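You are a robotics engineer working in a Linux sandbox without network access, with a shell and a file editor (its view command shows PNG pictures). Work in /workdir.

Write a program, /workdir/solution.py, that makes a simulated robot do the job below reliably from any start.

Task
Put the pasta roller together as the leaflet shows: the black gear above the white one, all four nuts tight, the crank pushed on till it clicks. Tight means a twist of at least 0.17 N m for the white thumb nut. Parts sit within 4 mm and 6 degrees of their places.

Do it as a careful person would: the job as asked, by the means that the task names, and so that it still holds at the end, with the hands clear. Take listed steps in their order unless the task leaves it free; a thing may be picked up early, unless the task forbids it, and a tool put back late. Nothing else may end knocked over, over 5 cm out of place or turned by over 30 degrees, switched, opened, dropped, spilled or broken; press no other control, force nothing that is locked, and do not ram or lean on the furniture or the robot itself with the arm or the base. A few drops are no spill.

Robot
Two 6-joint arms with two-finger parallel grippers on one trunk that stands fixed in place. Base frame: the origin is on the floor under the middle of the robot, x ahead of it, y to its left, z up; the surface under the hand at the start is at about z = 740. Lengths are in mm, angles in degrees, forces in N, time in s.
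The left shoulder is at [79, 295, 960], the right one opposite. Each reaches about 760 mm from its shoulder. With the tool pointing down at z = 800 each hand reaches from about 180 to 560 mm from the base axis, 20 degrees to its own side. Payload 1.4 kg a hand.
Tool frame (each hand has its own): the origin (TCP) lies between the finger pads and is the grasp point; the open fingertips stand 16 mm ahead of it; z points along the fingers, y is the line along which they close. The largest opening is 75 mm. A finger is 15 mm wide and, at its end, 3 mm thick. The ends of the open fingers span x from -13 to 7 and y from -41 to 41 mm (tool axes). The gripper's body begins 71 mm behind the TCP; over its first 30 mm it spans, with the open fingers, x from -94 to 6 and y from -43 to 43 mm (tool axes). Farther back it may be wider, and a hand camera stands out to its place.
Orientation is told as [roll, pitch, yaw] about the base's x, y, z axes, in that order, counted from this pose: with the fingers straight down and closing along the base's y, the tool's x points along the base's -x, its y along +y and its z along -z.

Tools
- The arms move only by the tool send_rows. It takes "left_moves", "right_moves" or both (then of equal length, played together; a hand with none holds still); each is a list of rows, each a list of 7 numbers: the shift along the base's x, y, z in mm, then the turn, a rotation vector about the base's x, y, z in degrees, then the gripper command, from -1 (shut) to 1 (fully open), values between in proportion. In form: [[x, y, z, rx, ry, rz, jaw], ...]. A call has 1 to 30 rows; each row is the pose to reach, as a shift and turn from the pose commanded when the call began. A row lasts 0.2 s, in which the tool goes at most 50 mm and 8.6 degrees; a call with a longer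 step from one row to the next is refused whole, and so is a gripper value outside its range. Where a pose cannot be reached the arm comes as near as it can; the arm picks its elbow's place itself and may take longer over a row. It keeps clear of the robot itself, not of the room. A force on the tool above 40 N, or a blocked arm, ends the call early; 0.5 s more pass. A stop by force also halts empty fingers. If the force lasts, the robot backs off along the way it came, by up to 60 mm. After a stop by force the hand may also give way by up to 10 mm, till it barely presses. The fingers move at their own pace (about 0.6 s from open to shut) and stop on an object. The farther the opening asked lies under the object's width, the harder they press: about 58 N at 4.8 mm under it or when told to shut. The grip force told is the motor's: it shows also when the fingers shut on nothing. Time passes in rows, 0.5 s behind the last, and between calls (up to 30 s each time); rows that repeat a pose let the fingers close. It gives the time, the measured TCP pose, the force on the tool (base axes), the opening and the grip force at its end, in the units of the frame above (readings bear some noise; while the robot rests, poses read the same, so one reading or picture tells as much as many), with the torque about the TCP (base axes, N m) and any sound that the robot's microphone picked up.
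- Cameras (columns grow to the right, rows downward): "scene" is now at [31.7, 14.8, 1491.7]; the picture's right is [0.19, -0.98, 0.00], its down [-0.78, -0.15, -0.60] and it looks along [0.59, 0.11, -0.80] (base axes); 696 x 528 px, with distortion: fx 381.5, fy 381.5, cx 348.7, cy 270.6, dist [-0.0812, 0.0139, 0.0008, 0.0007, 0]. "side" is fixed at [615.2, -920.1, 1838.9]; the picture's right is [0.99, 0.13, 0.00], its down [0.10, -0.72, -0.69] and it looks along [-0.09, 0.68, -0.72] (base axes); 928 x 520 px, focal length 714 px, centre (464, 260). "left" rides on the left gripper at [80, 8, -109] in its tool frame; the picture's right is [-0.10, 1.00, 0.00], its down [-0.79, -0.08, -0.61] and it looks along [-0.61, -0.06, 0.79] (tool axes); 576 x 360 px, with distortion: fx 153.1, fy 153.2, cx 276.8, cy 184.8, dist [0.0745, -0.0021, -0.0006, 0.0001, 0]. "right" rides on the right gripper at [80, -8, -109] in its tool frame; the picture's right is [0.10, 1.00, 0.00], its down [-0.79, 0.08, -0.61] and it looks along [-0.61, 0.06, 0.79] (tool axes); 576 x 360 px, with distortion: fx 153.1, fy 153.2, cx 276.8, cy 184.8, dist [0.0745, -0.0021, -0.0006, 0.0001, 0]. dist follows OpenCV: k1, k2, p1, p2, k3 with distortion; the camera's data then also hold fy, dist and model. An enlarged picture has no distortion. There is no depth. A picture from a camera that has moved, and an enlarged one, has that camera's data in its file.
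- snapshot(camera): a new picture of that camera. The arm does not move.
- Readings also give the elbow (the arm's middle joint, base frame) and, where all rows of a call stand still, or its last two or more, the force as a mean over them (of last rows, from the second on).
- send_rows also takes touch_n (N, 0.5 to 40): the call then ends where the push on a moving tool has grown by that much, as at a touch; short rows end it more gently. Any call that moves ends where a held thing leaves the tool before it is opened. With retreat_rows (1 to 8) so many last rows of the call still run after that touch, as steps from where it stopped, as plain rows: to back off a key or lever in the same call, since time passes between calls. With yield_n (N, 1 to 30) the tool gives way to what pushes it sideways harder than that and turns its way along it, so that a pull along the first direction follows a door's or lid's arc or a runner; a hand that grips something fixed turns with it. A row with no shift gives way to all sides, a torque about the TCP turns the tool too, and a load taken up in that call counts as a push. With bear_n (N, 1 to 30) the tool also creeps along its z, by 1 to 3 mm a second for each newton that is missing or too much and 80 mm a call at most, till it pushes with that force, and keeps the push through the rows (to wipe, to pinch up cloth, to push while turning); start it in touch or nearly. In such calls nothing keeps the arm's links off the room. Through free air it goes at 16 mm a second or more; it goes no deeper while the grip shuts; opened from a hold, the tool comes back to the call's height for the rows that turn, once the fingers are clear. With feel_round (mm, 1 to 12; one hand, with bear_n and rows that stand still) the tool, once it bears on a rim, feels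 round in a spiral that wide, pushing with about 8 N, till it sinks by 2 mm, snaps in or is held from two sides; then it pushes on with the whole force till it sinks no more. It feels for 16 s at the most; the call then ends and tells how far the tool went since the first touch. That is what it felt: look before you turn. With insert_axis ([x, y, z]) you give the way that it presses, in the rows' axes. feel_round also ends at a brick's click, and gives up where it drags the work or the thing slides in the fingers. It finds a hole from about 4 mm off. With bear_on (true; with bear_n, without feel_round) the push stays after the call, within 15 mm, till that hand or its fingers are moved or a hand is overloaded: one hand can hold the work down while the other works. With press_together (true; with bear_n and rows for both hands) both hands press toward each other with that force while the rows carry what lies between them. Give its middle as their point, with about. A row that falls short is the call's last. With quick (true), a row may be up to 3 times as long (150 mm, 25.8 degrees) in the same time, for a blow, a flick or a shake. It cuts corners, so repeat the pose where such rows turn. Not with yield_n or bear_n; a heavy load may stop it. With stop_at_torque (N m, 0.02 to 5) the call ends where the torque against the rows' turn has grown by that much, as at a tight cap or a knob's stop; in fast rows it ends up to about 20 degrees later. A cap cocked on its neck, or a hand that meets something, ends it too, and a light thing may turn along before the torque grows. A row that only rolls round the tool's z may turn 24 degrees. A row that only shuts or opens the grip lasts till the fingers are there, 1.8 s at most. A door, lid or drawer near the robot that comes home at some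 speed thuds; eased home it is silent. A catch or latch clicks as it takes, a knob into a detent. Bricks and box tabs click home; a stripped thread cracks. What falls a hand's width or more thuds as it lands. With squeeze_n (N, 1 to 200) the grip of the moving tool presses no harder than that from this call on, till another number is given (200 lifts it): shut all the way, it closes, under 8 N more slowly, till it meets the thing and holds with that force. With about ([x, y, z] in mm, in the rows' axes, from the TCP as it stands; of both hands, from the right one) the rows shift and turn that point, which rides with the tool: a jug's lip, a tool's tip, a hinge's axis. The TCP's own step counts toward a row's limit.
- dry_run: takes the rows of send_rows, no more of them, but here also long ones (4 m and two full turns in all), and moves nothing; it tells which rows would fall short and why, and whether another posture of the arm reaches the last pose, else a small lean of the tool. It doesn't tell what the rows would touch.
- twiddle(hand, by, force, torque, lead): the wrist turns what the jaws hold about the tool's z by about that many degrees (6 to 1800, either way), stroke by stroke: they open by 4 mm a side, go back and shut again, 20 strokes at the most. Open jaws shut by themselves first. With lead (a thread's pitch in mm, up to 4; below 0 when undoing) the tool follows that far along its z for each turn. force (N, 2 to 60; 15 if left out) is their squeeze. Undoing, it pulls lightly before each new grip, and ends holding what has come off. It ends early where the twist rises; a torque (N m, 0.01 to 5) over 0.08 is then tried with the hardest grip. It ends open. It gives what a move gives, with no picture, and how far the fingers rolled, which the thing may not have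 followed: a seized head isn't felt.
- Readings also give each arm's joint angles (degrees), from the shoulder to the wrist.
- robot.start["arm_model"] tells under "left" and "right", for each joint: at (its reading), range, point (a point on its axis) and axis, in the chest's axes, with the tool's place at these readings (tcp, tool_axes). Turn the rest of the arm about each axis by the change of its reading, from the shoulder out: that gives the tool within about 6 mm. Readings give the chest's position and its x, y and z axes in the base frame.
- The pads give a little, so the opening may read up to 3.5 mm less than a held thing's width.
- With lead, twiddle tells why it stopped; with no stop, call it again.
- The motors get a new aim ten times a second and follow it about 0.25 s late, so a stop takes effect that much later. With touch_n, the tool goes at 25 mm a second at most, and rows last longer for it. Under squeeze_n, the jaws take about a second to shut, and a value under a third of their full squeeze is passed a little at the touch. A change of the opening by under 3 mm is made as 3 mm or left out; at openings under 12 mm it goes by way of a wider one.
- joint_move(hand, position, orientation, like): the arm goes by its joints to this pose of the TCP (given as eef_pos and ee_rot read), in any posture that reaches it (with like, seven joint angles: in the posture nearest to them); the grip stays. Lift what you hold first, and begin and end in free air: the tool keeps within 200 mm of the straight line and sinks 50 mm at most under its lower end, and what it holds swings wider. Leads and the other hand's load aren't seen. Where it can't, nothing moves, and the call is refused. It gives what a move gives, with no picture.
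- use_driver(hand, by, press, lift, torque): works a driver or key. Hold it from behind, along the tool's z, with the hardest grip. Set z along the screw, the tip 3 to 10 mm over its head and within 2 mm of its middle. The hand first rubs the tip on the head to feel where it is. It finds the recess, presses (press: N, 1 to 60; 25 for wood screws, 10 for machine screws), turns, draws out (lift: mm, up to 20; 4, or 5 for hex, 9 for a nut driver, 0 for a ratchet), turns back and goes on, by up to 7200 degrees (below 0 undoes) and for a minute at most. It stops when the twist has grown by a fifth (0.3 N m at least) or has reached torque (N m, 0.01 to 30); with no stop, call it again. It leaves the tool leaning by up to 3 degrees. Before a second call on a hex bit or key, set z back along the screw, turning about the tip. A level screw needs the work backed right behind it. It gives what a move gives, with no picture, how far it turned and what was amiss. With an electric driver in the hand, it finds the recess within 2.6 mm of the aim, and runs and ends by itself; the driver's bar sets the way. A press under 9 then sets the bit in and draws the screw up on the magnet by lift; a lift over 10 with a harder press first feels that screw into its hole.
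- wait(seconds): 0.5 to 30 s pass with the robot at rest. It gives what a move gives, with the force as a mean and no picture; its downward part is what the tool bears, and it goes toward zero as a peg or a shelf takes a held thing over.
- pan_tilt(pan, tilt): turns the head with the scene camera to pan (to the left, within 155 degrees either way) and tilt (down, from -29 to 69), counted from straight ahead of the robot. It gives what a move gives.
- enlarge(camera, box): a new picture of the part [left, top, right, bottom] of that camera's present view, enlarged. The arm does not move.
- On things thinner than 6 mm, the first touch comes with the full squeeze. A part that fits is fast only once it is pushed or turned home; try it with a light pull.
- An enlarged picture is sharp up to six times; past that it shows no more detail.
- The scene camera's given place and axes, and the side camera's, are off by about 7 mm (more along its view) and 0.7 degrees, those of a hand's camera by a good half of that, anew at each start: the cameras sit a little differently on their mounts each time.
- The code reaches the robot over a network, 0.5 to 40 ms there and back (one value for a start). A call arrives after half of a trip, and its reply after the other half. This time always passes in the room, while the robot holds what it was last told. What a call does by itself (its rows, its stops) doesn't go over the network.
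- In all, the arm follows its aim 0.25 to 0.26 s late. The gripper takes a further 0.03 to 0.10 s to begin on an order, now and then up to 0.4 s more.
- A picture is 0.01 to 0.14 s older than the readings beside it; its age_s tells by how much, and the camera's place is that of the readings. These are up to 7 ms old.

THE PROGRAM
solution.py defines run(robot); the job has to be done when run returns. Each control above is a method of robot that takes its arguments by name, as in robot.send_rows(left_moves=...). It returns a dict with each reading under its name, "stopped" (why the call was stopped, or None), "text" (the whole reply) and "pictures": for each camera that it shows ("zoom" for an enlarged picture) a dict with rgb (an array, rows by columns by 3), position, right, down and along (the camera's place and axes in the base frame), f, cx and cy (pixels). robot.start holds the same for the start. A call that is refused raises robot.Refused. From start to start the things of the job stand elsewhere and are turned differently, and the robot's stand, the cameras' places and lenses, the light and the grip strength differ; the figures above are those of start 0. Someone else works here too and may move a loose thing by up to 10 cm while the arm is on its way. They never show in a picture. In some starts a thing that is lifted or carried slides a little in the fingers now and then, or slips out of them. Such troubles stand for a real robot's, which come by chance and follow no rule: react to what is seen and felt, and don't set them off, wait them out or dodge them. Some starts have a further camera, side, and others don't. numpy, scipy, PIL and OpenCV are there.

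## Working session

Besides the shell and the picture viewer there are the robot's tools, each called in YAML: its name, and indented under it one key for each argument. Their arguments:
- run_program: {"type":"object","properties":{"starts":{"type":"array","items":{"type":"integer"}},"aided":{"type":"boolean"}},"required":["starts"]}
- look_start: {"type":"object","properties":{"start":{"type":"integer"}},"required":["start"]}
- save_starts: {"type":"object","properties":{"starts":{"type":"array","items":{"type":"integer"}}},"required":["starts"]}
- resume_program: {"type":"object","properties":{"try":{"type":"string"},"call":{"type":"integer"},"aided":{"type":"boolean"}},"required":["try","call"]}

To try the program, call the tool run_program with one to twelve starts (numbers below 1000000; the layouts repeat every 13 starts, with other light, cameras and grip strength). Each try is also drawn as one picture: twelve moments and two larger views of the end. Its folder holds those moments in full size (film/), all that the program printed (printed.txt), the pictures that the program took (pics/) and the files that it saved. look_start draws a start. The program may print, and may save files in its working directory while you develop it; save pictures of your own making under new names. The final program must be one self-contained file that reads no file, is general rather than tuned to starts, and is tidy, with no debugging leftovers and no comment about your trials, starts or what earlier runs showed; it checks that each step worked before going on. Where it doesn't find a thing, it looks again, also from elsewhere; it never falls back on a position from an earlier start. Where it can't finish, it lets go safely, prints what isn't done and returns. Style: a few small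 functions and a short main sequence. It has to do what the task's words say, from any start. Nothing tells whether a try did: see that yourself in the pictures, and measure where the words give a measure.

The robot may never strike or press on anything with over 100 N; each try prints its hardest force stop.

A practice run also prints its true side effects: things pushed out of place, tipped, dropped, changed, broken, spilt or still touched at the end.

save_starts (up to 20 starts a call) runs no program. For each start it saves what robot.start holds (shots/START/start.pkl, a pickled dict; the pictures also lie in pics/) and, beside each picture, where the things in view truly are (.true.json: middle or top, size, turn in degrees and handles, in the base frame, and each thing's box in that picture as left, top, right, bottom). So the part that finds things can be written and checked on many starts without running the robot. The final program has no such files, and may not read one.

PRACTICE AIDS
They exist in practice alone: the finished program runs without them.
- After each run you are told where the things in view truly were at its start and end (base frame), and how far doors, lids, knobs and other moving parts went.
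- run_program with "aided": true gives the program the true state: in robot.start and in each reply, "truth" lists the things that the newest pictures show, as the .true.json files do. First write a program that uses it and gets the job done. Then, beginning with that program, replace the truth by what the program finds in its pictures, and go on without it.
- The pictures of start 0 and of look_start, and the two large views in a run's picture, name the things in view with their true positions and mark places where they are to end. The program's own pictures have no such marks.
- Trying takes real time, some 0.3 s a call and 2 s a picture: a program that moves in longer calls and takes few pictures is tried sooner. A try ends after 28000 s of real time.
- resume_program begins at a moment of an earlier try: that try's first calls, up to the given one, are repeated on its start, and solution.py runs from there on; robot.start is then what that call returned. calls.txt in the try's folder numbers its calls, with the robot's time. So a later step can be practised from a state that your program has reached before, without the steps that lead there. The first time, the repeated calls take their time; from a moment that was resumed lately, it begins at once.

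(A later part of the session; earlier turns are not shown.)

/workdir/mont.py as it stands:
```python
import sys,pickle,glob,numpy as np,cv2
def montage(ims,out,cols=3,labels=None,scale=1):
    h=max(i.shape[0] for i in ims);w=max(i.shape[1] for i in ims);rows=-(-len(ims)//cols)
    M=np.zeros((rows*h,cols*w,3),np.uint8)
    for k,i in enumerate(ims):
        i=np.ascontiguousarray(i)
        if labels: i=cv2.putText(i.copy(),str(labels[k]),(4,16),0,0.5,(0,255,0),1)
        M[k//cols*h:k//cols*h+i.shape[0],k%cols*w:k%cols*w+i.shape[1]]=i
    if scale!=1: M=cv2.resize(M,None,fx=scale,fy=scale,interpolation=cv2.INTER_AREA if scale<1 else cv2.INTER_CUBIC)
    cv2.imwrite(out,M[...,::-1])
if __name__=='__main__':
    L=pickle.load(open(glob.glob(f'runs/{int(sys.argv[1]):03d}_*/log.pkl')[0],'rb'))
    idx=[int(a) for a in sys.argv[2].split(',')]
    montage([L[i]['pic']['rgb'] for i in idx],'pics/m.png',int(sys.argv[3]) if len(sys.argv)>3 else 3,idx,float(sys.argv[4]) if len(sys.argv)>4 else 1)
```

run_program:
  starts: [100,1002,103,104,105,106,107,108,109,111]

```text
start 100: the program ran to its end; ended at 1653 s after 852 calls; force stops 0; side effects: none; picture: runs/027_start100/film.png
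truly, at the start (base frame, mm): red roller frame middle [529.0, 146.0, 808.0], turned -109.0 degrees; white-geared roller middle [430.0, 432.0, 770.0], turned 0.0 degrees; feed table middle [575.0, 487.0, 785.0], turned -90.0 degrees; bridge plate middle [576.0, 352.0, 753.0], turned 0.0 degrees; black-geared roller middle [500.0, 423.0, 770.0], turned 0.0 degrees; feed table middle [663.0, 488.0, 785.0], turned -90.0 degrees; bridge plate middle [656.0, 353.0, 753.0], turned 0.0 degrees; brass bearing block middle [425.0, -83.0, 765.0], turned -90.0 degrees; brass bearing block middle [425.0, -149.0, 765.0], turned -90.0 degrees; brass bearing block middle [424.0, -215.0, 765.0], turned -90.0 degrees; brass bearing block middle [424.0, -281.0, 765.0], turned -90.0 degrees; flour tray middle [585.0, -123.0, 758.0], turned -90.0 degrees; white thumb nut middle [492.0, -84.0, 756.0], turned 90.0 degrees; white thumb nut middle [492.0, -150.0, 756.0], turned 90.0 degrees; white thumb nut middle [491.0, -216.0, 756.0], turned 90.0 degrees; white thumb nut middle [491.0, -282.0, 756.0], turned 90.0 degrees
truly, at the end (base frame, mm): red roller frame middle [334.0, 91.0, 808.0], turned -85.0 degrees; white-geared roller middle [332.0, 96.0, 812.0], turned 5.0 degrees; feed table middle [392.0, 97.0, 789.0], turned 95.0 degrees; bridge plate middle [326.0, 170.0, 859.0], turned 95.0 degrees; black-geared roller middle [334.0, 90.0, 846.0], turned -175.0 degrees; feed table middle [274.0, 86.0, 789.0], turned 95.0 degrees; bridge plate middle [342.0, 10.0, 859.0], turned 95.0 degrees; brass bearing block middle [341.0, 11.0, 836.0], turned -85.0 degrees; brass bearing block middle [326.0, 171.0, 836.0], turned -85.0 degrees; brass bearing block middle [340.0, 11.0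, 802.0], turned -85.0 degrees; brass bearing block middle [326.0, 170.0, 802.0], turned -85.0 degrees; flour tray middle [333.0, 91.0, 762.0], turned 95.0 degrees; white thumb nut middle [316.0, 9.0, 872.0], turned 31.0 degrees; white thumb nut middle [366.0, 13.0, 872.0], turned 132.0 degrees; white thumb nut middle [301.0, 168.0, 872.0], turned -62.0 degrees; white thumb nut middle [351.0, 173.0, 872.0], turned -66.0 degrees

start 1002: the program ran to its end; ended at 1624 s after 920 calls; force stops 0; side effects: none; picture: runs/027_start1002/film.png
truly, at the start (base frame, mm): red roller frame middle [535.0, 151.0, 808.0], turned -74.0 degrees; white-geared roller middle [434.0, 436.0, 770.0], turned 0.0 degrees; feed table middle [580.0, 490.0, 785.0], turned -90.0 degrees; bridge plate middle [580.0, 355.0, 753.0], turned 0.0 degrees; black-geared roller middle [504.0, 426.0, 770.0], turned 0.0 degrees; feed table middle [668.0, 490.0, 785.0], turned -90.0 degrees; bridge plate middle [660.0, 355.0, 753.0], turned 0.0 degrees; brass bearing block middle [427.0, -78.0, 765.0], turned -86.0 degrees; brass bearing block middle [431.0, -144.0, 765.0], turned -86.0 degrees; brass bearing block middle [435.0, -210.0, 765.0], turned -86.0 degrees; brass bearing block middle [439.0, -275.0, 765.0], turned -86.0 degrees; flour tray middle [589.0, -107.0, 758.0], turned -86.0 degrees; white thumb nut middle [494.0, -74.0, 756.0], turned 94.0 degrees; white thumb nut middle [498.0, -140.0, 756.0], turned 94.0 degrees; white thumb nut middle [502.0, -205.0, 756.0], turned 94.0 degrees; white thumb nut middle [506.0, -271.0, 756.0], turned 94.0 degrees
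truly, at the end (base frame, mm): red roller frame middle [338.0, 80.0, 808.0], turned -89.0 degrees; white-geared roller middle [337.0, 87.0, 812.0], turned 1.0 degrees; feed table middle [398.0, 81.0, 789.0], turned 91.0 degrees; bridge plate middle [336.0, 160.0, 859.0], turned 91.0 degrees; black-geared roller middle [338.0, 77.0, 846.0], turned 1.0 degrees; feed table middle [278.0, 79.0, 789.0], turned 91.0 degrees; bridge plate middle [339.0, 0.0, 859.0], turned 91.0 degrees; brass bearing block middle [336.0, 160.0, 802.0], turned -89.0 degrees; brass bearing block middle [339.0, -1.0, 802.0], turned -89.0 degrees; brass bearing block middle [337.0, 159.0, 836.0], turned 91.0 degrees; brass bearing block middle [339.0, -1.0, 836.0], turned -89.0 degrees; flour tray middle [337.0, 80.0, 762.0], turned 91.0 degrees; white thumb nut middle [362.0, 160.0, 872.0], turned 11.0 degrees; white thumb nut middle [312.0, 159.0, 872.0], turned 78.0 degrees; white thumb nut middle [365.0, 0.0, 872.0], turned 121.0 degrees; white thumb nut middle [315.0, -1.0, 872.0], turned -97.0 degrees
 x in SEATS].index(b.seat.place) % 4 == _S['start'] % 4: old(s, b)
                                                                                                  ~~~^^^^^^
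  File "solution.py", line 1691, in tighten
    raise Setback("the nut is not down")
<run_path>.Setback: the nut is not down

start 103: the program ran to its end; ended at 281 s after 143 calls; force stops 0; side effects: none; picture: runs/027_start103/film.png
truly, at the start (base frame, mm): red roller frame middle [542.0, 127.0, 808.0], turned -124.0 degrees; white-geared roller middle [451.0, 431.0, 770.0], turned 1.0 degrees; feed table middle [596.0, 487.0, 785.0], turned -89.0 degrees; bridge plate middle [597.0, 352.0, 753.0], turned 1.0 degrees; black-geared roller middle [521.0, 422.0, 770.0], turned 1.0 degrees; feed table middle [684.0, 488.0, 785.0], turned -89.0 degrees; bridge plate middle [677.0, 353.0, 753.0], turned 1.0 degrees; brass bearing block middle [448.0, -82.0, 765.0], turned -91.0 degrees; brass bearing block middle [447.0, -148.0, 765.0], turned -91.0 degrees; brass bearing block middle [446.0, -214.0, 765.0], turned -91.0 degrees; brass bearing block middle [445.0, -280.0, 765.0], turned -91.0 degrees; flour tray middle [608.0, -123.0, 758.0], turned -91.0 degrees; white thumb nut middle [515.0, -83.0, 756.0], turned 89.0 degrees; white thumb nut middle [514.0, -149.0, 756.0], turned 89.0 degrees; white thumb nut middle [513.0, -215.0, 756.0], turned 89.0 degrees; white thumb nut middle [512.0, -281.0, 756.0], turned 89.0 degrees
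truly, at the end (base frame, mm): red roller frame middle [331.0, 81.0, 808.0], turned -84.0 degrees; white-geared roller middle [451.0, 431.0, 770.0], turned 1.0 degrees; feed table middle [390.0, 88.0, 789.0], turned 96.0 degrees; bridge plate middle [597.0, 352.0, 753.0], turned 1.0 degrees; black-geared roller middle [521.0, 422.0, 770.0], turned 1.0 degrees; feed table middle [271.0, 74.0, 789.0], turned 96.0 degrees; bridge plate middle [677.0, 353.0, 753.0], turned 1.0 degrees; brass bearing block middle [448.0, -82.0, 765.0], turned -91.0 degrees; brass bearing block middle [447.0, -148.0, 765.0], turned -91.0 degrees; brass bearing block middle [446.0, -214.0, 765.0], turned -91.0 degrees; brass bearing block middle [445.0, -280.0, 765.0], turned -91.0 degrees; flour tray middle [608.0, -123.0, 758.0], turned -91.0 degrees; white thumb nut middle [515.0, -83.0, 756.0], turned 89.0 degrees; white thumb nut middle [514.0, -149.0, 756.0], turned 89.0 degrees; white thumb nut middle [513.0, -215.0, 756.0], turned 89.0 degrees; white thumb nut middle [512.0, -281.0, 756.0], turned 89.0 degrees

start 104: the program ran to its end; ended at 476 s after 211 calls; force stops 0; side effects: none; picture: runs/027_start104/film.png
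truly, at the start (base frame, mm): red roller frame middle [521.0, 111.0, 808.0], turned -108.0 degrees; white-geared roller middle [437.0, 423.0, 770.0], turned 2.0 degrees; feed table middle [581.0, 483.0, 785.0], turned -88.0 degrees; bridge plate middle [586.0, 348.0, 753.0], turned 2.0 degrees; black-geared roller middle [507.0, 417.0, 770.0], turned 2.0 degrees; feed table middle [669.0, 486.0, 785.0], turned -88.0 degrees; bridge plate middle [666.0, 351.0, 753.0], turned 2.0 degrees; brass bearing block middle [449.0, -86.0, 765.0], turned -92.0 degrees; brass bearing block middle [447.0, -152.0, 765.0], turned -92.0 degrees; brass bearing block middle [445.0, -218.0, 765.0], turned -92.0 degrees; brass bearing block middle [443.0, -284.0, 765.0], turned -92.0 degrees; flour tray middle [608.0, -129.0, 758.0], turned -92.0 degrees; white thumb nut middle [516.0, -88.0, 756.0], turned 88.0 degrees; white thumb nut middle [514.0, -154.0, 756.0], turned 88.0 degrees; white thumb nut middle [512.0, -220.0, 756.0], turned 88.0 degrees; white thumb nut middle [510.0, -286.0, 756.0], turned 88.0 degrees
truly, at the end (base frame, mm): red roller frame middle [336.0, 96.0, 808.0], turned -86.0 degrees; white-geared roller middle [437.0, 423.0, 770.0], turned 2.0 degrees; feed table middle [396.0, 101.0, 789.0], turned -86.0 degrees; bridge plate middle [586.0, 348.0, 753.0], turned 2.0 degrees; black-geared roller middle [507.0, 417.0, 770.0], turned 2.0 degrees; feed table middle [276.0, 92.0, 789.0], turned 94.0 degrees; bridge plate middle [666.0, 351.0, 753.0], turned 2.0 degrees; brass bearing block middle [449.0, -86.0, 765.0], turned -92.0 degrees; brass bearing block middle [447.0, -152.0, 765.0], turned -92.0 degrees; brass bearing block middle [445.0, -218.0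, 765.0], turned -92.0 degrees; brass bearing block middle [443.0, -284.0, 765.0], turned -92.0 degrees; flour tray middle [608.0, -129.0, 758.0], turned -92.0 degrees; white thumb nut middle [516.0, -88.0, 756.0], turned 88.0 degrees; white thumb nut middle [514.0, -154.0, 756.0], turned 88.0 degrees; white thumb nut middle [512.0, -220.0, 756.0], turned 88.0 degrees; white thumb nut middle [510.0, -286.0, 756.0], turned 88.0 degrees

start 105: the program ran to its end; ended at 262 s after 133 calls; force stops 0; side effects: none; picture: runs/027_start105/film.png
truly, at the start (base frame, mm): red roller frame middle [535.0, 151.0, 808.0], turned -74.0 degrees; white-geared roller middle [434.0, 436.0, 770.0], turned 0.0 degrees; feed table middle [580.0, 490.0, 785.0], turned -90.0 degrees; bridge plate middle [580.0, 355.0, 753.0], turned 0.0 degrees; black-geared roller middle [504.0, 426.0, 770.0], turned 0.0 degrees; feed table middle [668.0, 490.0, 785.0], turned -90.0 degrees; bridge plate middle [660.0, 355.0, 753.0], turned 0.0 degrees; brass bearing block middle [427.0, -78.0, 765.0], turned -86.0 degrees; brass bearing block middle [431.0, -144.0, 765.0], turned -86.0 degrees; brass bearing block middle [435.0, -210.0, 765.0], turned -86.0 degrees; brass bearing block middle [439.0, -276.0, 765.0], turned -86.0 degrees; flour tray middle [589.0, -107.0, 758.0], turned -86.0 degrees; white thumb nut middle [494.0, -74.0, 756.0], turned 94.0 degrees; white thumb nut middle [498.0, -140.0, 756.0], turned 94.0 degrees; white thumb nut middle [502.0, -206.0, 756.0], turned 94.0 degrees; white thumb nut middle [506.0, -271.0, 756.0], turned 94.0 degrees
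truly, at the end (base frame, mm): red roller frame middle [336.0, 84.0, 808.0], turned -92.0 degrees; white-geared roller middle [434.0, 436.0, 770.0], turned 0.0 degrees; feed table middle [396.0, 82.0, 789.0], turned 88.0 degrees; bridge plate middle [580.0, 355.0, 753.0], turned 0.0 degrees; black-geared roller middle [504.0, 426.0, 770.0], turned 0.0 degrees; feed table middle [276.0, 86.0, 789.0], turned 88.0 degrees; bridge plate middle [660.0, 355.0, 753.0], turned 0.0 degrees; brass bearing block middle [427.0, -78.0, 765.0], turned -86.0 degrees; brass bearing block middle [431.0, -144.0, 765.0], turned -86.0 degrees; brass bearing block middle [435.0, -210.0, 765.0], turned -86.0 degrees; brass bearing block middle [439.0, -276.0, 765.0], turned -86.0 degrees; flour tray middle [589.0, -107.0, 758.0], turned -86.0 degrees; white thumb nut middle [494.0, -74.0, 756.0], turned 94.0 degrees; white thumb nut middle [498.0, -140.0, 756.0], turned 94.0 degrees; white thumb nut middle [502.0, -206.0, 756.0], turned 94.0 degrees; white thumb nut middle [506.0, -271.0, 756.0], turned 94.0 degrees

start 106: the program ran to its end; ended at 360 s after 171 calls; force stops 2, the hardest at 40 N; side effects: none; picture: runs/027_start106/film.png
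truly, at the start (base frame, mm): red roller frame middle [535.0, 105.0, 808.0], turned -68.0 degrees; white-geared roller middle [425.0, 419.0, 770.0], turned -2.0 degrees; feed table middle [573.0, 468.0, 785.0], turned -92.0 degrees; bridge plate middle [568.0, 333.0, 753.0], turned -2.0 degrees; black-geared roller middle [495.0, 407.0, 770.0], turned -2.0 degrees; feed table middle [661.0, 465.0, 785.0], turned -92.0 degrees; bridge plate middle [648.0, 330.0, 753.0], turned -2.0 degrees; brass bearing block middle [435.0, -91.0, 765.0], turned -90.0 degrees; brass bearing block middle [435.0, -157.0, 765.0], turned -90.0 degrees; brass bearing block middle [435.0, -223.0, 765.0], turned -90.0 degrees; brass bearing block middle [435.0, -289.0, 765.0], turned -90.0 degrees; flour tray middle [595.0, -130.0, 758.0], turned -90.0 degrees; white thumb nut middle [502.0, -91.0, 756.0], turned 90.0 degrees; white thumb nut middle [502.0, -157.0, 756.0], turned 90.0 degrees; white thumb nut middle [502.0, -223.0, 756.0], turned 90.0 degrees; white thumb nut middle [502.0, -289.0, 756.0], turned 90.0 degrees
truly, at the end (base frame, mm): red roller frame middle [337.0, 81.0, 808.0], turned -93.0 degrees; white-geared roller middle [425.0, 419.0, 770.0], turned -2.0 degrees; feed table middle [397.0, 77.0, 789.0], turned -93.0 degrees; bridge plate middle [568.0, 333.0, 753.0], turned -2.0 degrees; black-geared roller middle [495.0, 407.0, 770.0], turned -2.0 degrees; feed table middle [276.0, 83.0, 789.0], turned 87.0 degrees; bridge plate middle [648.0, 330.0, 753.0], turned -2.0 degrees; brass bearing block middle [434.0, -94.0, 765.0], turned -90.0 degrees; brass bearing block middle [434.0, -160.0, 765.0], turned -90.0 degrees; brass bearing block middle [435.0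, -226.0, 765.0], turned -90.0 degrees; brass bearing block middle [435.0, -292.0, 765.0], turned -90.0 degrees; flour tray middle [594.0, -132.0, 758.0], turned -90.0 degrees; white thumb nut middle [501.0, -93.0, 756.0], turned 90.0 degrees; white thumb nut middle [501.0, -159.0, 756.0], turned 90.0 degrees; white thumb nut middle [502.0, -225.0, 756.0], turned 90.0 degrees; white thumb nut middle [502.0, -291.0, 756.0], turned 90.0 degrees

start 107: the program ran to its end; ended at 288 s after 145 calls; force stops 0; side effects: none; picture: runs/027_start107/film.png
truly, at the start (base frame, mm): red roller frame middle [562.0, 82.0, 808.0], turned -90.0 degrees; white-geared roller middle [432.0, 402.0, 770.0], turned -6.0 degrees; feed table middle [583.0, 442.0, 785.0], turned -96.0 degrees; bridge plate middle [569.0, 308.0, 753.0], turned -6.0 degrees; black-geared roller middle [501.0, 386.0, 770.0], turned -6.0 degrees; feed table middle [670.0, 433.0, 785.0], turned -96.0 degrees; bridge plate middle [648.0, 300.0, 753.0], turned -6.0 degrees; brass bearing block middle [444.0, -71.0, 765.0], turned -91.0 degrees; brass bearing block middle [443.0, -137.0, 765.0], turned -91.0 degrees; brass bearing block middle [442.0, -203.0, 765.0], turned -91.0 degrees; brass bearing block middle [442.0, -269.0, 765.0], turned -91.0 degrees; flour tray middle [603.0, -112.0, 758.0], turned -91.0 degrees; white thumb nut middle [511.0, -72.0, 756.0], turned 89.0 degrees; white thumb nut middle [510.0, -138.0, 756.0], turned 89.0 degrees; white thumb nut middle [509.0, -204.0, 756.0], turned 89.0 degrees; white thumb nut middle [509.0, -270.0, 756.0], turned 89.0 degrees
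truly, at the end (base frame, mm): red roller frame middle [338.0, 85.0, 808.0], turned -93.0 degrees; white-geared roller middle [432.0, 403.0, 770.0], turned -6.0 degrees; feed table middle [398.0, 83.0, 789.0], turned 87.0 degrees; bridge plate middle [569.0, 308.0, 753.0], turned -6.0 degrees; black-geared roller middle [501.0, 386.0, 770.0], turned -6.0 degrees; feed table middle [278.0, 90.0, 789.0], turned 87.0 degrees; bridge plate middle [648.0, 299.0, 753.0], turned -6.0 degrees; brass bearing block middle [441.0, -78.0, 765.0], turned -90.0 degrees; brass bearing block middle [441.0, -144.0, 765.0], turned -90.0 degrees; brass bearing block middle [441.0, -210.0, 765.0], turned -90.0 degrees; brass bearing block middle [441.0, -276.0, 765.0], turned -90.0 degrees; flour tray middle [601.0, -117.0, 758.0], turned -90.0 degrees; white thumb nut middle [508.0, -78.0, 756.0], turned 90.0 degrees; white thumb nut middle [508.0, -144.0, 756.0], turned 90.0 degrees; white thumb nut middle [508.0, -210.0, 756.0], turned 90.0 degrees; white thumb nut middle [508.0, -276.0, 756.0], turned 90.0 degrees

start 108: the program ran to its end; ended at 322 s after 159 calls; force stops 0; side effects: none; picture: runs/027_start108/film.png
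truly, at the start (base frame, mm): red roller frame middle [512.0, 124.0, 808.0], turned -112.0 degrees; white-geared roller middle [439.0, 424.0, 770.0], turned -1.0 degrees; feed table middle [585.0, 476.0, 785.0], turned -91.0 degrees; bridge plate middle [584.0, 341.0, 753.0], turned -1.0 degrees; black-geared roller middle [509.0, 414.0, 770.0], turned -1.0 degrees; feed table middle [673.0, 475.0, 785.0], turned -91.0 degrees; bridge plate middle [664.0, 340.0, 753.0], turned -1.0 degrees; brass bearing block middle [425.0, -80.0, 765.0], turned -91.0 degrees; brass bearing block middle [424.0, -146.0, 765.0], turned -91.0 degrees; brass bearing block middle [423.0, -212.0, 765.0], turned -91.0 degrees; brass bearing block middle [422.0, -278.0, 765.0], turned -91.0 degrees; flour tray middle [584.0, -121.0, 758.0], turned -91.0 degrees; white thumb nut middle [492.0, -81.0, 756.0], turned 89.0 degrees; white thumb nut middle [491.0, -147.0, 756.0], turned 89.0 degrees; white thumb nut middle [490.0, -213.0, 756.0], turned 89.0 degrees; white thumb nut middle [489.0, -279.0, 756.0], turned 89.0 degrees
truly, at the end (base frame, mm): red roller frame middle [341.0, 91.0, 808.0], turned -85.0 degrees; white-geared roller middle [439.0, 424.0, 770.0], turned -1.0 degrees; feed table middle [401.0, 95.0, 789.0], turned 95.0 degrees; bridge plate middle [584.0, 342.0, 753.0], turned -1.0 degrees; black-geared roller middle [509.0, 414.0, 770.0], turned -1.0 degrees; feed table middle [281.0, 85.0, 789.0], turned 94.0 degrees; bridge plate middle [664.0, 340.0, 753.0], turned -1.0 degrees; brass bearing block middle [425.0, -80.0, 765.0], turned -91.0 degrees; brass bearing block middle [424.0, -146.0, 765.0], turned -91.0 degrees; brass bearing block middle [423.0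, -212.0, 765.0], turned -91.0 degrees; brass bearing block middle [422.0, -278.0, 765.0], turned -91.0 degrees; flour tray middle [584.0, -121.0, 758.0], turned -91.0 degrees; white thumb nut middle [492.0, -81.0, 756.0], turned 89.0 degrees; white thumb nut middle [491.0, -147.0, 756.0], turned 89.0 degrees; white thumb nut middle [490.0, -213.0, 756.0], turned 89.0 degrees; white thumb nut middle [489.0, -279.0, 756.0], turned 89.0 degrees

start 109: the program ran to its end; ended at 270 s after 132 calls; force stops 0; side effects: none; picture: runs/027_start109/film.png
truly, at the start (base frame, mm): red roller frame middle [538.0, 92.0, 808.0], turned -77.0 degrees; white-geared roller middle [440.0, 430.0, 770.0], turned -2.0 degrees; feed table middle [588.0, 478.0, 785.0], turned -92.0 degrees; bridge plate middle [582.0, 343.0, 753.0], turned -2.0 degrees; black-geared roller middle [510.0, 417.0, 770.0], turned -2.0 degrees; feed table middle [676.0, 474.0, 785.0], turned -92.0 degrees; bridge plate middle [662.0, 340.0, 753.0], turned -2.0 degrees; brass bearing block middle [438.0, -90.0, 765.0], turned -88.0 degrees; brass bearing block middle [440.0, -156.0, 765.0], turned -88.0 degrees; brass bearing block middle [442.0, -222.0, 765.0], turned -88.0 degrees; brass bearing block middle [443.0, -288.0, 765.0], turned -88.0 degrees; flour tray middle [599.0, -125.0, 758.0], turned -88.0 degrees; white thumb nut middle [505.0, -88.0, 756.0], turned 92.0 degrees; white thumb nut middle [507.0, -154.0, 756.0], turned 92.0 degrees; white thumb nut middle [509.0, -220.0, 756.0], turned 92.0 degrees; white thumb nut middle [510.0, -286.0, 756.0], turned 92.0 degrees
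truly, at the end (base frame, mm): red roller frame middle [340.0, 80.0, 808.0], turned -93.0 degrees; white-geared roller middle [440.0, 430.0, 770.0], turned -2.0 degrees; feed table middle [400.0, 77.0, 789.0], turned 87.0 degrees; bridge plate middle [582.0, 343.0, 753.0], turned -2.0 degrees; black-geared roller middle [510.0, 417.0, 770.0], turned -2.0 degrees; feed table middle [280.0, 83.0, 789.0], turned 87.0 degrees; bridge plate middle [662.0, 340.0, 753.0], turned -2.0 degrees; brass bearing block middle [438.0, -91.0, 765.0], turned -88.0 degrees; brass bearing block middle [440.0, -157.0, 765.0], turned -88.0 degrees; brass bearing block middle [442.0, -223.0, 765.0], turned -88.0 degrees; brass bearing block middle [443.0, -289.0, 765.0], turned -88.0 degrees; flour tray middle [599.0, -125.0, 758.0], turned -88.0 degrees; white thumb nut middle [505.0, -89.0, 756.0], turned 92.0 degrees; white thumb nut middle [507.0, -155.0, 756.0], turned 92.0 degrees; white thumb nut middle [509.0, -221.0, 756.0], turned 92.0 degrees; white thumb nut middle [510.0, -287.0, 756.0], turned 92.0 degrees

start 111: the program ran to its end; ended at 256 s after 128 calls; force stops 0; side effects: none; picture: runs/027_start111/film.png
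truly, at the start (base frame, mm): red roller frame middle [556.0, 130.0, 808.0], turned -86.0 degrees; white-geared roller middle [429.0, 400.0, 770.0], turned 6.0 degrees; feed table middle [568.0, 471.0, 785.0], turned -84.0 degrees; bridge plate middle [583.0, 336.0, 753.0], turned 6.0 degrees; black-geared roller middle [499.0, 399.0, 770.0], turned 6.0 degrees; feed table middle [655.0, 480.0, 785.0], turned -84.0 degrees; bridge plate middle [662.0, 345.0, 753.0], turned 6.0 degrees; brass bearing block middle [426.0, -97.0, 765.0], turned -88.0 degrees; brass bearing block middle [428.0, -163.0, 765.0], turned -88.0 degrees; brass bearing block middle [431.0, -229.0, 765.0], turned -88.0 degrees; brass bearing block middle [433.0, -295.0, 765.0], turned -88.0 degrees; flour tray middle [587.0, -130.0, 758.0], turned -88.0 degrees; white thumb nut middle [493.0, -94.0, 756.0], turned 92.0 degrees; white thumb nut middle [495.0, -160.0, 756.0], turned 92.0 degrees; white thumb nut middle [498.0, -226.0, 756.0], turned 92.0 degrees; white thumb nut middle [500.0, -292.0, 756.0], turned 92.0 degrees
truly, at the end (base frame, mm): red roller frame middle [347.0, 80.0, 808.0], turned -92.0 degrees; white-geared roller middle [429.0, 400.0, 770.0], turned 6.0 degrees; feed table middle [406.0, 77.0, 789.0], turned -92.0 degrees; bridge plate middle [583.0, 336.0, 753.0], turned 6.0 degrees; black-geared roller middle [499.0, 399.0, 770.0], turned 6.0 degrees; feed table middle [287.0, 82.0, 789.0], turned 88.0 degrees; bridge plate middle [662.0, 345.0, 753.0], turned 6.0 degrees; brass bearing block middle [426.0, -97.0, 765.0], turned -88.0 degrees; brass bearing block middle [428.0, -163.0, 765.0], turned -88.0 degrees; brass bearing block middle [431.0, -229.0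, 765.0], turned -88.0 degrees; brass bearing block middle [433.0, -295.0, 765.0], turned -88.0 degrees; flour tray middle [587.0, -130.0, 758.0], turned -88.0 degrees; white thumb nut middle [493.0, -94.0, 756.0], turned 92.0 degrees; white thumb nut middle [495.0, -160.0, 756.0], turned 92.0 degrees; white thumb nut middle [498.0, -226.0, 756.0], turned 92.0 degrees; white thumb nut middle [500.0, -292.0, 756.0], turned 92.0 degrees
```

```bash
cd /workdir; cat sm lg; ./sm 27
```

```text
#!/bin/bash
# sm run [starts]: summary of setbacks
r=$(printf %03d $1); shift
for d in ${@:-$(ls -d runs/${r}_* | sed 's/.*start//' | sort -n)}; do echo "== $d"; grep -E "STEP|SETBACK|DROP|WAYUP|heard|REFUSED|Error" runs/${r}_start$d/log.txt | sed -e 's/ TEXT [a-z_]* / /' -e 's/| stops so far.*//' -e 's/; the commanded.*//' | awk '/STEP/{s=$4; t=$1; next} {printf "[%s@%s] %s\n", s, t, substr($0,1,110)}'; done
#!/bin/bash
# lg run start from to [grep -v pattern]
f=runs/$(printf %03d $1)_start$2/log.txt
awk -v a=$3 -v b=$4 '$1+0>=a && $1+0<=b' $f | sed -e 's/array//g' -e 's/ sd \[[^]]*\]//' -e 's/ cpu [0-9.]*//' -e 's/  */ /g' -e 's/\[ /[/g' -e 's/\. / /g' -e 's/\.\]/]/g' -e 's/[(),]//g' -e 's/ \]/]/g' | grep -v -E "${5:-zzzz}" | sed -E "s/ dq \[[^]]*\]/${DQ:-}/" | cut -c1-${W:-170}
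== 100
[2@94] 121 249s SETBACK stopped in row 5 (left hand): the held thing left the tool
[3@158] 165 348s SETBACK stopped in row 6 (left hand): the held thing left the tool
[6@264] 271 569s SETBACK stopped in row 5 (right hand): the held thing left the tool
[6@264] 286 615s WAYUP 0.82*137 0.00*50
[6@264] 289 619s WAYUP 0.63*35 0.00*4
[13@439] 456 926s WAYUP 0.73*76 0.24*77
[13@439] 459 930s WAYUP 0.74*73 0.20*73
[13@439] 533 1062s SETBACK stopped in row 7 (left hand): the torque grew by the amount asked
[14@542] 561 1112s WAYUP 0.71*75 0.21*77
[14@542] 564 1116s WAYUP 0.77*72 0.17*72
[14@542] 639 1267s SETBACK stopped in row 7 (left hand): the torque grew by the amount asked
[15@647] 651 1283s WAYUP 0.71*71 0.19*70
[15@647] 654 1288s WAYUP 0.78*88 0.18*53
[15@647] 721 1418s SETBACK stopped in row 7 (right hand): the torque grew by the amount asked
[16@729] 732 1434s WAYUP 0.77*83 0.10*79
[16@729] 796 1552s SETBACK stopped in row 6 (right hand): the torque grew by the amount asked
[17@804] 841 1637s heard: snap
== 103
== 104
[3@70] 90 182s SETBACK stopped in row 9 (left hand): the held thing left the tool
[3@70] 133 313s SETBACK the feed table does not show where it was
== 105
== 106
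[1@33] 53 120s SETBACK stopped in row 17 (left hand): the arm was blocked
[4@93] 97 201s SETBACK stopped in row 10 (left hand): the force on the tool passed its limit at 40 N (the readings ar
[4@93] 115 240s SETBACK stopped in row 7 (left hand): the force on the tool passed its limit at 40 N (the readings ar
== 107
[1@33] 67 140s SETBACK stopped in row 20 (left hand): the arm was blocked
== 108
[4@105] 118 242s SETBACK the feed table does not show where it was
== 109
== 111
[1@33] 51 112s SETBACK stopped in row 20 (left hand): the arm was blocked
== 1002
[2@69] 84 165s SETBACK the tray does not show where it was
[4@146] 159 312s SETBACK the feed table does not show where it was
[13@395] 478 900s SETBACK stopped in row 7 (left hand): the torque grew by the amount asked
[14@486] 568 1073s SETBACK stopped in row 6 (left hand): the torque grew by the amount asked
[15@576] 645 1218s SETBACK stopped in row 6 (right hand): the torque grew by the amount asked
[16@654] 720 1362s SETBACK stopped in row 8 (right hand): the torque grew by the amount asked
[16@654] 731 1376s SETBACK the nut is not down
[16@654] 747 1399s SETBACK stopped in row 2 (right hand): the torque grew by the amount asked
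[16@654] 758 1411s SETBACK the nut is not down
[16@654] 774 1434s SETBACK stopped in row 3 (right hand): the torque grew by the amount asked
[16@654] 785 1447s SETBACK the nut is not down
[16@654] 801 1470s SETBACK stopped in row 3 (right hand): the torque grew by the amount asked
[16@654] 812 1482s SETBACK the nut is not down
[16@654] 828 1506s SETBACK stopped in row 3 (right hand): the torque grew by the amount asked
[16@654] 839 1518s SETBACK the nut is not down
[16@654] 855 1541s SETBACK stopped in row 3 (right hand): the torque grew by the amount asked
[16@654] 866 1554s SETBACK the nut is not down
[16@654] 882 1577s SETBACK stopped in row 3 (right hand): the torque grew by the amount asked
[16@654] 893 1589s SETBACK the nut is not down
[16@654] 909 1612s SETBACK stopped in row 3 (right hand): the torque grew by the amount asked
[16@654] 920 1624s SETBACK the nut is not down
```

```bash
cd /workdir && W=210 ./lg 27 106 93 140 'scene'; echo; W=210 ./lg 27 108 105 130
```

```text
93 189s fit left frame f312 score 0.75/0.75 [0.39 -0.63 0.95 0.1 -0.23 0.03] [0.31 0.38 0 0 0 0.06]
93 189s fit left feed table f312 score 0.87/0.87 [-0.01 0.19 -0.23 0.25 -0.59 -0.19]
93 189s CK 4
93 189s STEP 4
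93 189s plan feed table [668 467 785] 'left' 50 [-25. 0. 66] [0.3  -0.21 -0.93] 'q' [5. 72. 34. 53. 17. -105] 'to' [310. 500. 740] [19. 28. 118. 31. 23. -54] cost 66
94 197s go l 22 [656 425 861] err [-2.6 1.3 -4.8] w 73.5 F [-11 -1 -1] M -0.01
96 198s fit left feed table f288 score 0.77/0.69 [-4.7 -4.15 -0.26 0.27 -0.24 0.9] [-1.02 -2.12 -0.03 -0.01 0 -0.74]
97 201s TEXT send_rows stopped in row 10 left hand: the force on the tool passed its limit at 40 N the readings are from after the stop; the commanded pose is now the measured one
97 201s SETBACK stopped in row 10 left hand: the force on the tool passed its limit at 40 N the readings are from after the stop; the commanded pose is now the measured one
100 208s go l 23 [228 447 1010] err [1 1.3 1] w 73.5 F [2 1 2] M -0.03
103 211s go r 4 [213 -450 1012] err [-0.9 -0.9 -0] w 22.8 F [-3 1 -3] M 0.06
110 211s found feed table [666 468 785 -0 -0 90 76]
111 211s found feed table [666 468 785 -0 -0 90 71]
111 211s plan feed table [666 468 785] 'left' 50 [-28.18 1.66 73.15] [0.4  -0.21 -0.89] 'q' [3. 73. 33. 53. 24. -103] 'to' [310. 500. 740] [17. 31. 114. 37. 27. -51] cost 76
112 237s go l 17 [655 422 861] err [-2.8 6.5 -1.5] w 73.5 F [-13 1 -1] M 0.05
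114 238s fit left feed table f304 score 0.60/0.60 [-8.14 -13.73 -0.01 -0 -0 4.5]
114 238s fit left feed table f304 score 0.60/0.60 [1.68 -4.78 -0.88 -0.24 -0.27 0.15] [1.57 4.24 -0 -0 -0 -0.09]
115 240s TEXT send_rows stopped in row 7 left hand: the force on the tool passed its limit at 40 N the readings are from after the stop; the commanded pose is now the measured one
115 240s SETBACK stopped in row 7 left hand: the force on the tool passed its limit at 40 N the readings are from after the stop; the commanded pose is now the measured one
118 247s go l 22 [227 447 1010] err [0.6 0.4 2] w 73.5 F [3 2 2] M -0.05
121 250s go r 4 [213 -450 1012] err [0.6 -0.5 -1.2] w 22.8 F [2 -3 1] M -0.01
128 250s found feed table [676 462 783 -0 -0 94 83]
129 250s found feed table [676 462 783 -0 -0 94 81]
129 250s plan feed table [676 462 783] 'left' 50 [-25. 0. 66] [0.28 -0.41 -0.87] 'q' [13. 63. 50. 34. 13. 70] 'to' [621. 462. 748] [22. 56. 62. 34. -19. 7] cost 90
130 290s go l 13 [653 419 864] err [0.7 2.1 -3.1] w 73.5 F [-6 -1 -1] M -0.05
132 290s fit left feed table f322 score 0.68/0.68 [4.19 4.05 0.99 -0.01 -0.39 0.06]
132 290s fit left feed table f322 score 0.69/0.63 [2.27 -1.51 2.43 0.07 0.05 -0.07] [-1.8 -2.51 -2.24 -0.08 0.06 0.02]
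133 293s go l 9 [675 439 811] err [2.5 0.7 -1.2] w 73.5 F [-12 -3 1] M -0.01
134 295s go l 8 [673 438 812] err [1.5 0.7 -1.9] w 73.5 F [-6 -2 -0] M -0.01
135 297s grip l 0 51.8 57.4
136 302s go l 25 [600 449 822] err [1 -0.7 -3.3] w 51.8 F [0 -1 -0] M 0.04
137 304s go l 5 [600 448 812] err [1.8 -0.3 -2] w 51.8 F [5 2 5] M 0.01
140 307s go l 5 [578 457 854] err [0 -0.7 -2.2] w 58.8 F [5 2 -2] M 0.04

105 206s fit left frame f322 score 0.80/0.79 [0.47 0.41 0.05 -0.05 0.06 -0.06] [-0.29 0.62 -0 -0 0 0.13]
105 206s fit left feed table f322 score 0.76/0.76 [0.99 0.94 -1.07 0.58 -0.04 0.07]
105 206s CK 4
105 206s STEP 4
105 206s plan feed table [676 472 785] 'left' 50 [-26.83 1.63 69.16] [0.46 -0.41 -0.79] 'q' [12. 72. 34. 43. 20. 65] 'to' [621. 472. 748] [21. 52. 74. 19. -12. 21] cost 111
106 223s go l 27 [648 419 865] err [-2.6 -0.9 -7.3] w 74.5 F [2 -1 1] M 0.0
108 224s fit left feed table f340 score 0.73/0.76 [-0.11 -0.34 1.06 -0.23 0.35 0.01] [-0.38 0.83 -0 -0 -0 0]
109 227s go l 10 [673 445 817] err [-2.6 -0.6 -5] w 74.5 F [-8 -1 0] M 0.08
110 229s go l 8 [675 445 820] err [-2.2 -0 -4.9] w 74.5 F [-7 -2 0] M 0.0
111 230s grip l 0 52.3 51.0
112 236s go l 23 [601 455 825] err [-3.9 -2.3 -5.3] w 52.3 F [4 1 -2] M 0.06
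113 237s go l 5 [601 455 815] err [-2.1 -0.1 1.3] w 52.3 F [-5 -3 5] M 0.08
116 241s go l 5 [572 453 853] err [-1.8 -1.1 -2.9] w 59.2 F [6 1 -1] M 0.04
118 242s fit left feed table f330 score 0.27/0.27 [1.97 2.31 0.01 0 -0 -4.34]
118 242s fit left feed table f330 score 0.27/0.52 [-0.87 -0.13 0.67 -0.04 0.38 0.1] [-1.85 1.33 0.01 0 0 -0.11]
118 242s SETBACK the feed table does not show where it was
121 248s go l 17 [212 459 1011] err [-1 0.3 -0.6] w 59.2 F [2 1 -0] M 0.0
124 251s go r 4 [208 -450 1012] err [-0.3 -0.5 -0.5] w 75.0 F [-2 2 -2] M 0.05
130 251s found feed table [627 468 785 0 -0 31 78]
```

```bash
cd /workdir && W=210 ./lg 27 1002 645 662 ' go | grip '; W=210 ./lg 27 1002 720 760 ' go | grip '; echo;  W=210 ./lg 27 1002 69 95 ' grip '; cat vm.py
```

```text
645 1218s TEXT send_rows stopped in row 6 right hand: the torque grew by the amount asked; the commanded pose is now the measured one
645 1218s SETBACK stopped in row 6 right hand: the torque grew by the amount asked; the commanded pose is now the measured one
654 1228s fit right frame f412 score 0.82/0.82 [0.05 -0.28 -0.23 -0.22 0.44 0.06] [0.11 -0.1 -0 -0 0 0.08]
654 1228s fit right nut f412 score 0.84/0.84 [-0.46 -0.6 1.24 2.41 1.82 0.02]
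654 1228s CK 16
654 1228s STEP 16
654 1228s plan nut [502 -262 756] 'right' 23.5 [0  0  21.5] [0. 0. -1] 'q' [-2. 56. 73. 57. 1. -89] 'to' [308. 7. 871] [53. 35. 80. 70. 2. 67] cost 4
657 1236s fit right nut f597 score 0.80/0.83 [0.3 0.19 0.42 -0.03 0.03 -0.05] [-0.43 0.07 0 -0 0 -0.09]
720 1362s TEXT send_rows stopped in row 8 right hand: the torque grew by the amount asked; the commanded pose is now the measured one
720 1362s SETBACK stopped in row 8 right hand: the torque grew by the amount asked; the commanded pose is now the measured one
728 1372s fit right frame f398 score 0.63/0.63 [-0.24 -0.37 0.07 -0.33 0.34 0.01] [0.23 -0.11 0 0 0 0]
728 1372s fit right nut f398 score 0.71/0.71 [-0.41 1.83 3.39 -2.06 -2 0.02]
731 1376s fit right frame f413 score 0.68/0.68 [-0.1 -0.31 -0.47 0.2 0.07 -0] [0.24 -0.23 -0 -0 -0 -0.01]
731 1376s fit right nut f413 score 0.82/0.82 [-0.33 1.48 4.09 -2.49 -0.64 -0.18]
731 1376s SETBACK the nut is not down
743 1393s fit right frame f395 score 0.63/0.63 [0.01 0.73 -0.72 -0.07 -0.05 0.09] [-0.4 0.14 -0 0 0 0.14]
747 1399s TEXT send_rows stopped in row 2 right hand: the torque grew by the amount asked; the commanded pose is now the measured one
747 1399s SETBACK stopped in row 2 right hand: the torque grew by the amount asked; the commanded pose is now the measured one
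755 1408s fit right frame f393 score 0.61/0.61 [-0.24 -0.37 0.08 -0.11 0.2 -0.04] [0.26 -0.13 0 0 0 -0.07]
755 1408s fit right nut f393 score 0.76/0.76 [-0.78 2.33 4.2 -2.52 0.08 -0.17]
758 1411s fit right frame f413 score 0.65/0.65 [-0.2 -0.05 -0.37 0.12 0.14 0.02] [0.2 0.04 -0 -0 0 0.07]
758 1411s fit right nut f413 score 0.79/0.79 [-0.47 1.57 4.36 -3.07 0.03 -0.05]
758 1411s SETBACK the nut is not down

69 132s fit left frame f276 score 0.84/0.84 [1.14 0.05 -0.09 -0.01 -0.02 0.11]
69 132s fit left frame f276 score 0.88/0.84 [-0.49 0.17 -0.6 -0.04 -0.15 -0.07] [-0.54 0.89 0 -0 -0 0.1]
69 132s CK 2
69 132s STEP 2
69 132s plan tray [583 -97 758] 'right' 2 [-54  4.23 22.32] [0  -0.5  -0.87] 'q' [15. 63. 60. 33. -4. -11] 'to' [302. -92. 740] [29. 41. 102. 43. 30. 90] cost 50
70 139s go l 18 [208 466 1012] err [-0.7 0.3 -0.2] w 23.0 F [2 1 0] M 0.05
71 144s go r 18 [563 -152 805] err [-3 -0 -4.7] w 16.2 F [2 0 2] M 0.07
73 145s fit right tray f513 score 0.46/0.36 [-2.78 4.21 -3.33 -0.07 -0.06 -0.02] [-1.58 0.11 -0 0 -0 0.37]
74 147s go r 9 [583 -153 770] err [2.4 0.7 4.5] w 16.2 F [-8 0 3] M -0.08
75 149s go r 8 [581 -153 767] err [5.5 2.1 7.6] w 16.2 F [-6 -1 2] M -0.04
76 152s go r 9 [578 -154 764] err [5.7 2.2 10.5] w 16.2 F [-6 -1 4] M -0.02
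78 159s go r 29 [350 -66 780] err [-0.7 0 -2.2] w 2.0 F [-1 -1 2] M -0.02
79 161s go r 6 [350 -66 765] err [-3.7 -1.6 -0.2] w 2.0 F [0 -0 4] M 0.05
82 164s go r 4 [354 -81 791] err [-1.7 0.6 0.3] w 8.0 F [-1 0 -3] M -0.01
84 165s fit right tray f492 score 0.29/0.29 [-1.62 16.16 -0.02 0 0 1.53]
84 165s fit right tray f492 score 0.38/0.44 [0.9 -0.12 -2.68 0.06 -0.25 -0.14] [1.01 -0.51 -0 0 0 -0.18]
84 165s SETBACK the tray does not show where it was
87 168s go l 4 [208 466 1012] err [-0.7 0.1 -0.4] w 23.0 F [1 -0 -1] M 0.0
90 175s go r 23 [196 -457 1011] err [-2.8 2.3 -2.3] w 8.0 F [1 0 -1] M 0.02
import sys,glob,cv2
from mont import montage
# vm.py run start:call,call start:call ... [cols]
ims=[];L=[];cols=3;sc=1
for a in sys.argv[2:]:
    if a[0]=='x': sc=float(a[1:]); continue
    if ':' not in a: cols=int(a); continue
    s,c=a.split(':'); d='runs/%03d_start%s/v/'%(int(sys.argv[1]),s)
    al=sorted(int(f.split('/')[-1][:-4]) for f in glob.glob(d+'*.jpg'))
    for k in (al if not c else c.split(',')):
        k=int(k); k=al[k] if k<0 else min(al,key=lambda x:abs(x-k))
        ims.append(cv2.imread(d+'%d.jpg'%k)[...,::-1]); L.append(f'{s}:{k}')
montage(ims,'pics/m.png',cols,L,sc)
```

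```bash
cd /workdir && python vm.py 27 1002:654,662,728,731,73,84 106:96,114 108:118; W=210 ./lg 27 1002 657 726 ' grip r 35' | cut -c1-120
```

```text
657 1236s fit right nut f597 score 0.80/0.83 [0.3 0.19 0.42 -0.03 0.03 -0.05] [-0.43 0.07 0 -0 0 -0.09]
658 1239s go r 8 [502 -262 770] err [-1 0.5 -2.4] w 42.5 F [-3 1 2] M 0.02
659 1241s go r 8 [502 -263 771] err [-0.1 0.2 -0.6] w 42.5 F [0 0 1] M -0.01
660 1242s grip r 0 22.8 57.1
662 1252s go r 38 [308 8 910] err [0.3 0.6 -0.4] w 22.8 F [0 0 2] M -0.02
664 1252s fit right frame f386 score 0.60/0.60 [0.08 -0.06 -0.23 -0.26 0.21 -0.03] [-0.03 -0.05 -0 0 0 -0.05]
664 1252s GAP [-0.42 0.75 14.08] [0.05 -0.35 2.21]
664 1252s fit right nut f386 score 0.74/0.74 [0.1 1.08 -0.84 4.87 -0.77 -0.06]
664 1252s fit right nut f386 score 0.74/0.74 [0.13 0.94 -1.13 5.24 -0.74 -0.07]
665 1256s go r 13 [308 7 902] err [0.3 -0.2 -2.9] w 22.8 F [-2 -2 -0] M 0.02
665 1256s GAP [0.19 0.21 2.08] [-0.02 0.11 1.36]
666 1258s go r 5 [308 7 894] err [0.4 -0.4 -0.6] w 22.8 F [-2 -1 1] M 0.01
666 1258s GAP [0.27 0.3 -3.61] [0.04 0.02 1.53]
667 1259s go r 4 [308 7 891] err [0 0 -1.5] w 22.8 F [4 3 7] M 0.03
667 1259s GAP [-0.08 -0.1 -7.46] [0.02 -0.14 1.95]
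670 1262s go r 4 [311 5 914] err [0.6 -0.3 -1.1] w 29.8 F [-1 -0 -1] M -0.03
671 1265s go r 12 [308 12 930] err [-0.4 -0 -1.4] w 29.8 F [-3 -5 -1] M 0.02
673 1266s fit right frame f393 score 0.61/0.61 [-0.27 -0.32 0.01 -0.02 0.18 0.03] [0.27 -0.09 0 -0 0 0.06]
673 1266s fit right nut f393 score 0.75/0.75 [-0.23 0.52 1.42 -2.8 -0.39 0.07]
674 1270s go r 13 [308 7 917] err [0.7 0.1 -0.9] w 34.9 F [-1 0 2] M -0.01
676 1271s fit right frame f397 score 0.65/0.65 [0.06 0.72 -0.89 0.01 0.1 0.04] [-0.49 0.11 -0 -0 0 0.07]
677 1274s go r 8 [309 8 891] err [0.3 -0 -1.3] w 34.9 F [0 0 1] M 0.02
678 1275s go r 3 [308 8 891] err [0.7 0.6 -2.3] w 34.9 F [-2 -3 -1] M 0.04
679 1276s grip r 0 22.8 43.8
680 1279s go r 12 [308 7 891] err [0.2 1.3 -2.8] w 22.8 F [3 2 2] M 0.03
682 1283s go r 12 [309 8 891] err [1.3 0.2 -1] w 34.9 F [1 2 -0] M -0.01
683 1284s grip r 0 22.8 43.7
684 1287s go r 12 [308 8 891] err [-0.7 1.6 -1.6] w 22.8 F [3 2 2] M 0.05
686 1291s go r 12 [308 8 890] err [1.4 1 -0.7] w 34.7 F [1 2 -1] M -0.07
687 1292s grip r 0 22.8 43.4
688 1295s go r 12 [308 8 890] err [-0.3 1.2 -1.4] w 22.8 F [1 2 1] M 0.06
690 1299s go r 12 [308 8 889] err [1.3 1.2 -1.3] w 34.9 F [1 3 1] M -0.04
691 1300s grip r 0 22.8 44.3
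692 1304s go r 12 [308 8 889] err [-0.6 1.2 -1.6] w 22.8 F [3 3 1] M 0.07
694 1307s go r 12 [308 8 890] err [1.3 0.3 -0.7] w 34.9 F [2 4 0] M -0.02
695 1309s grip r 0 22.8 44.1
696 1312s go r 12 [308 8 890] err [-0.4 1 -1.4] w 22.8 F [3 4 3] M 0.07
698 1315s go r 12 [308 8 889] err [0.9 0.1 -0.6] w 34.9 F [2 4 1] M -0.06
699 1316s grip r 0 22.8 44.2
700 1320s go r 12 [308 8 889] err [-0.5 1.1 -1.8] w 22.8 F [1 1 2] M 0.05
702 1324s go r 12 [308 8 889] err [1.5 0.7 -1.1] w 34.9 F [2 3 1] M -0.02
703 1325s grip r 0 22.8 43.9
704 1328s go r 12 [308 8 889] err [-0.4 1 -1.9] w 22.8 F [4 3 2] M 0.05
706 1332s go r 12 [308 8 889] err [1.2 0.5 -0.5] w 34.9 F [2 5 0] M -0.05
707 1334s grip r 0 22.8 44.0
708 1337s go r 12 [308 8 889] err [-0.2 0.7 -1.6] w 22.8 F [2 2 2] M 0.06
710 1341s go r 12 [308 8 889] err [1 0.7 -0.5] w 34.9 F [1 3 0] M -0.04
711 1342s grip r 0 22.8 44.1
712 1346s go r 12 [308 8 889] err [-0.7 1.7 -1.4] w 23.0 F [2 2 3] M 0.05
714 1350s go r 12 [308 8 889] err [0.8 -0.7 -0.4] w 34.9 F [4 5 0] M -0.05
715 1351s grip r 0 22.8 42.8
716 1354s go r 12 [308 8 889] err [-0.5 0.7 -1.7] w 22.8 F [-1 0 1] M 0.06
718 1358s go r 12 [308 8 889] err [1.1 -0.2 -0.4] w 34.9 F [3 5 1] M -0.03
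719 1359s grip r 0 22.8 43.3
720 1362s TEXT send_rows stopped in row 8 right hand: the torque grew by the amount asked; the commanded pose is now the
720 1362s SETBACK stopped in row 8 right hand: the torque grew by the amount asked; the commanded pose is now the measur
721 1363s grip r 0 22.3 39.7
722 1364s go r 1 [308 10 887] err [1.3 -0.7 0.3] w 22.3 F [4 3 -1] M 0.43
725 1367s go r 4 [309 9 913] err [0.3 -1 -1.8] w 35.4 F [-1 -2 -1] M -0.05
726 1371s go r 16 [308 12 930] err [1.3 -0.8 -0.4] w 35.4 F [4 4 1] M -0.05
```

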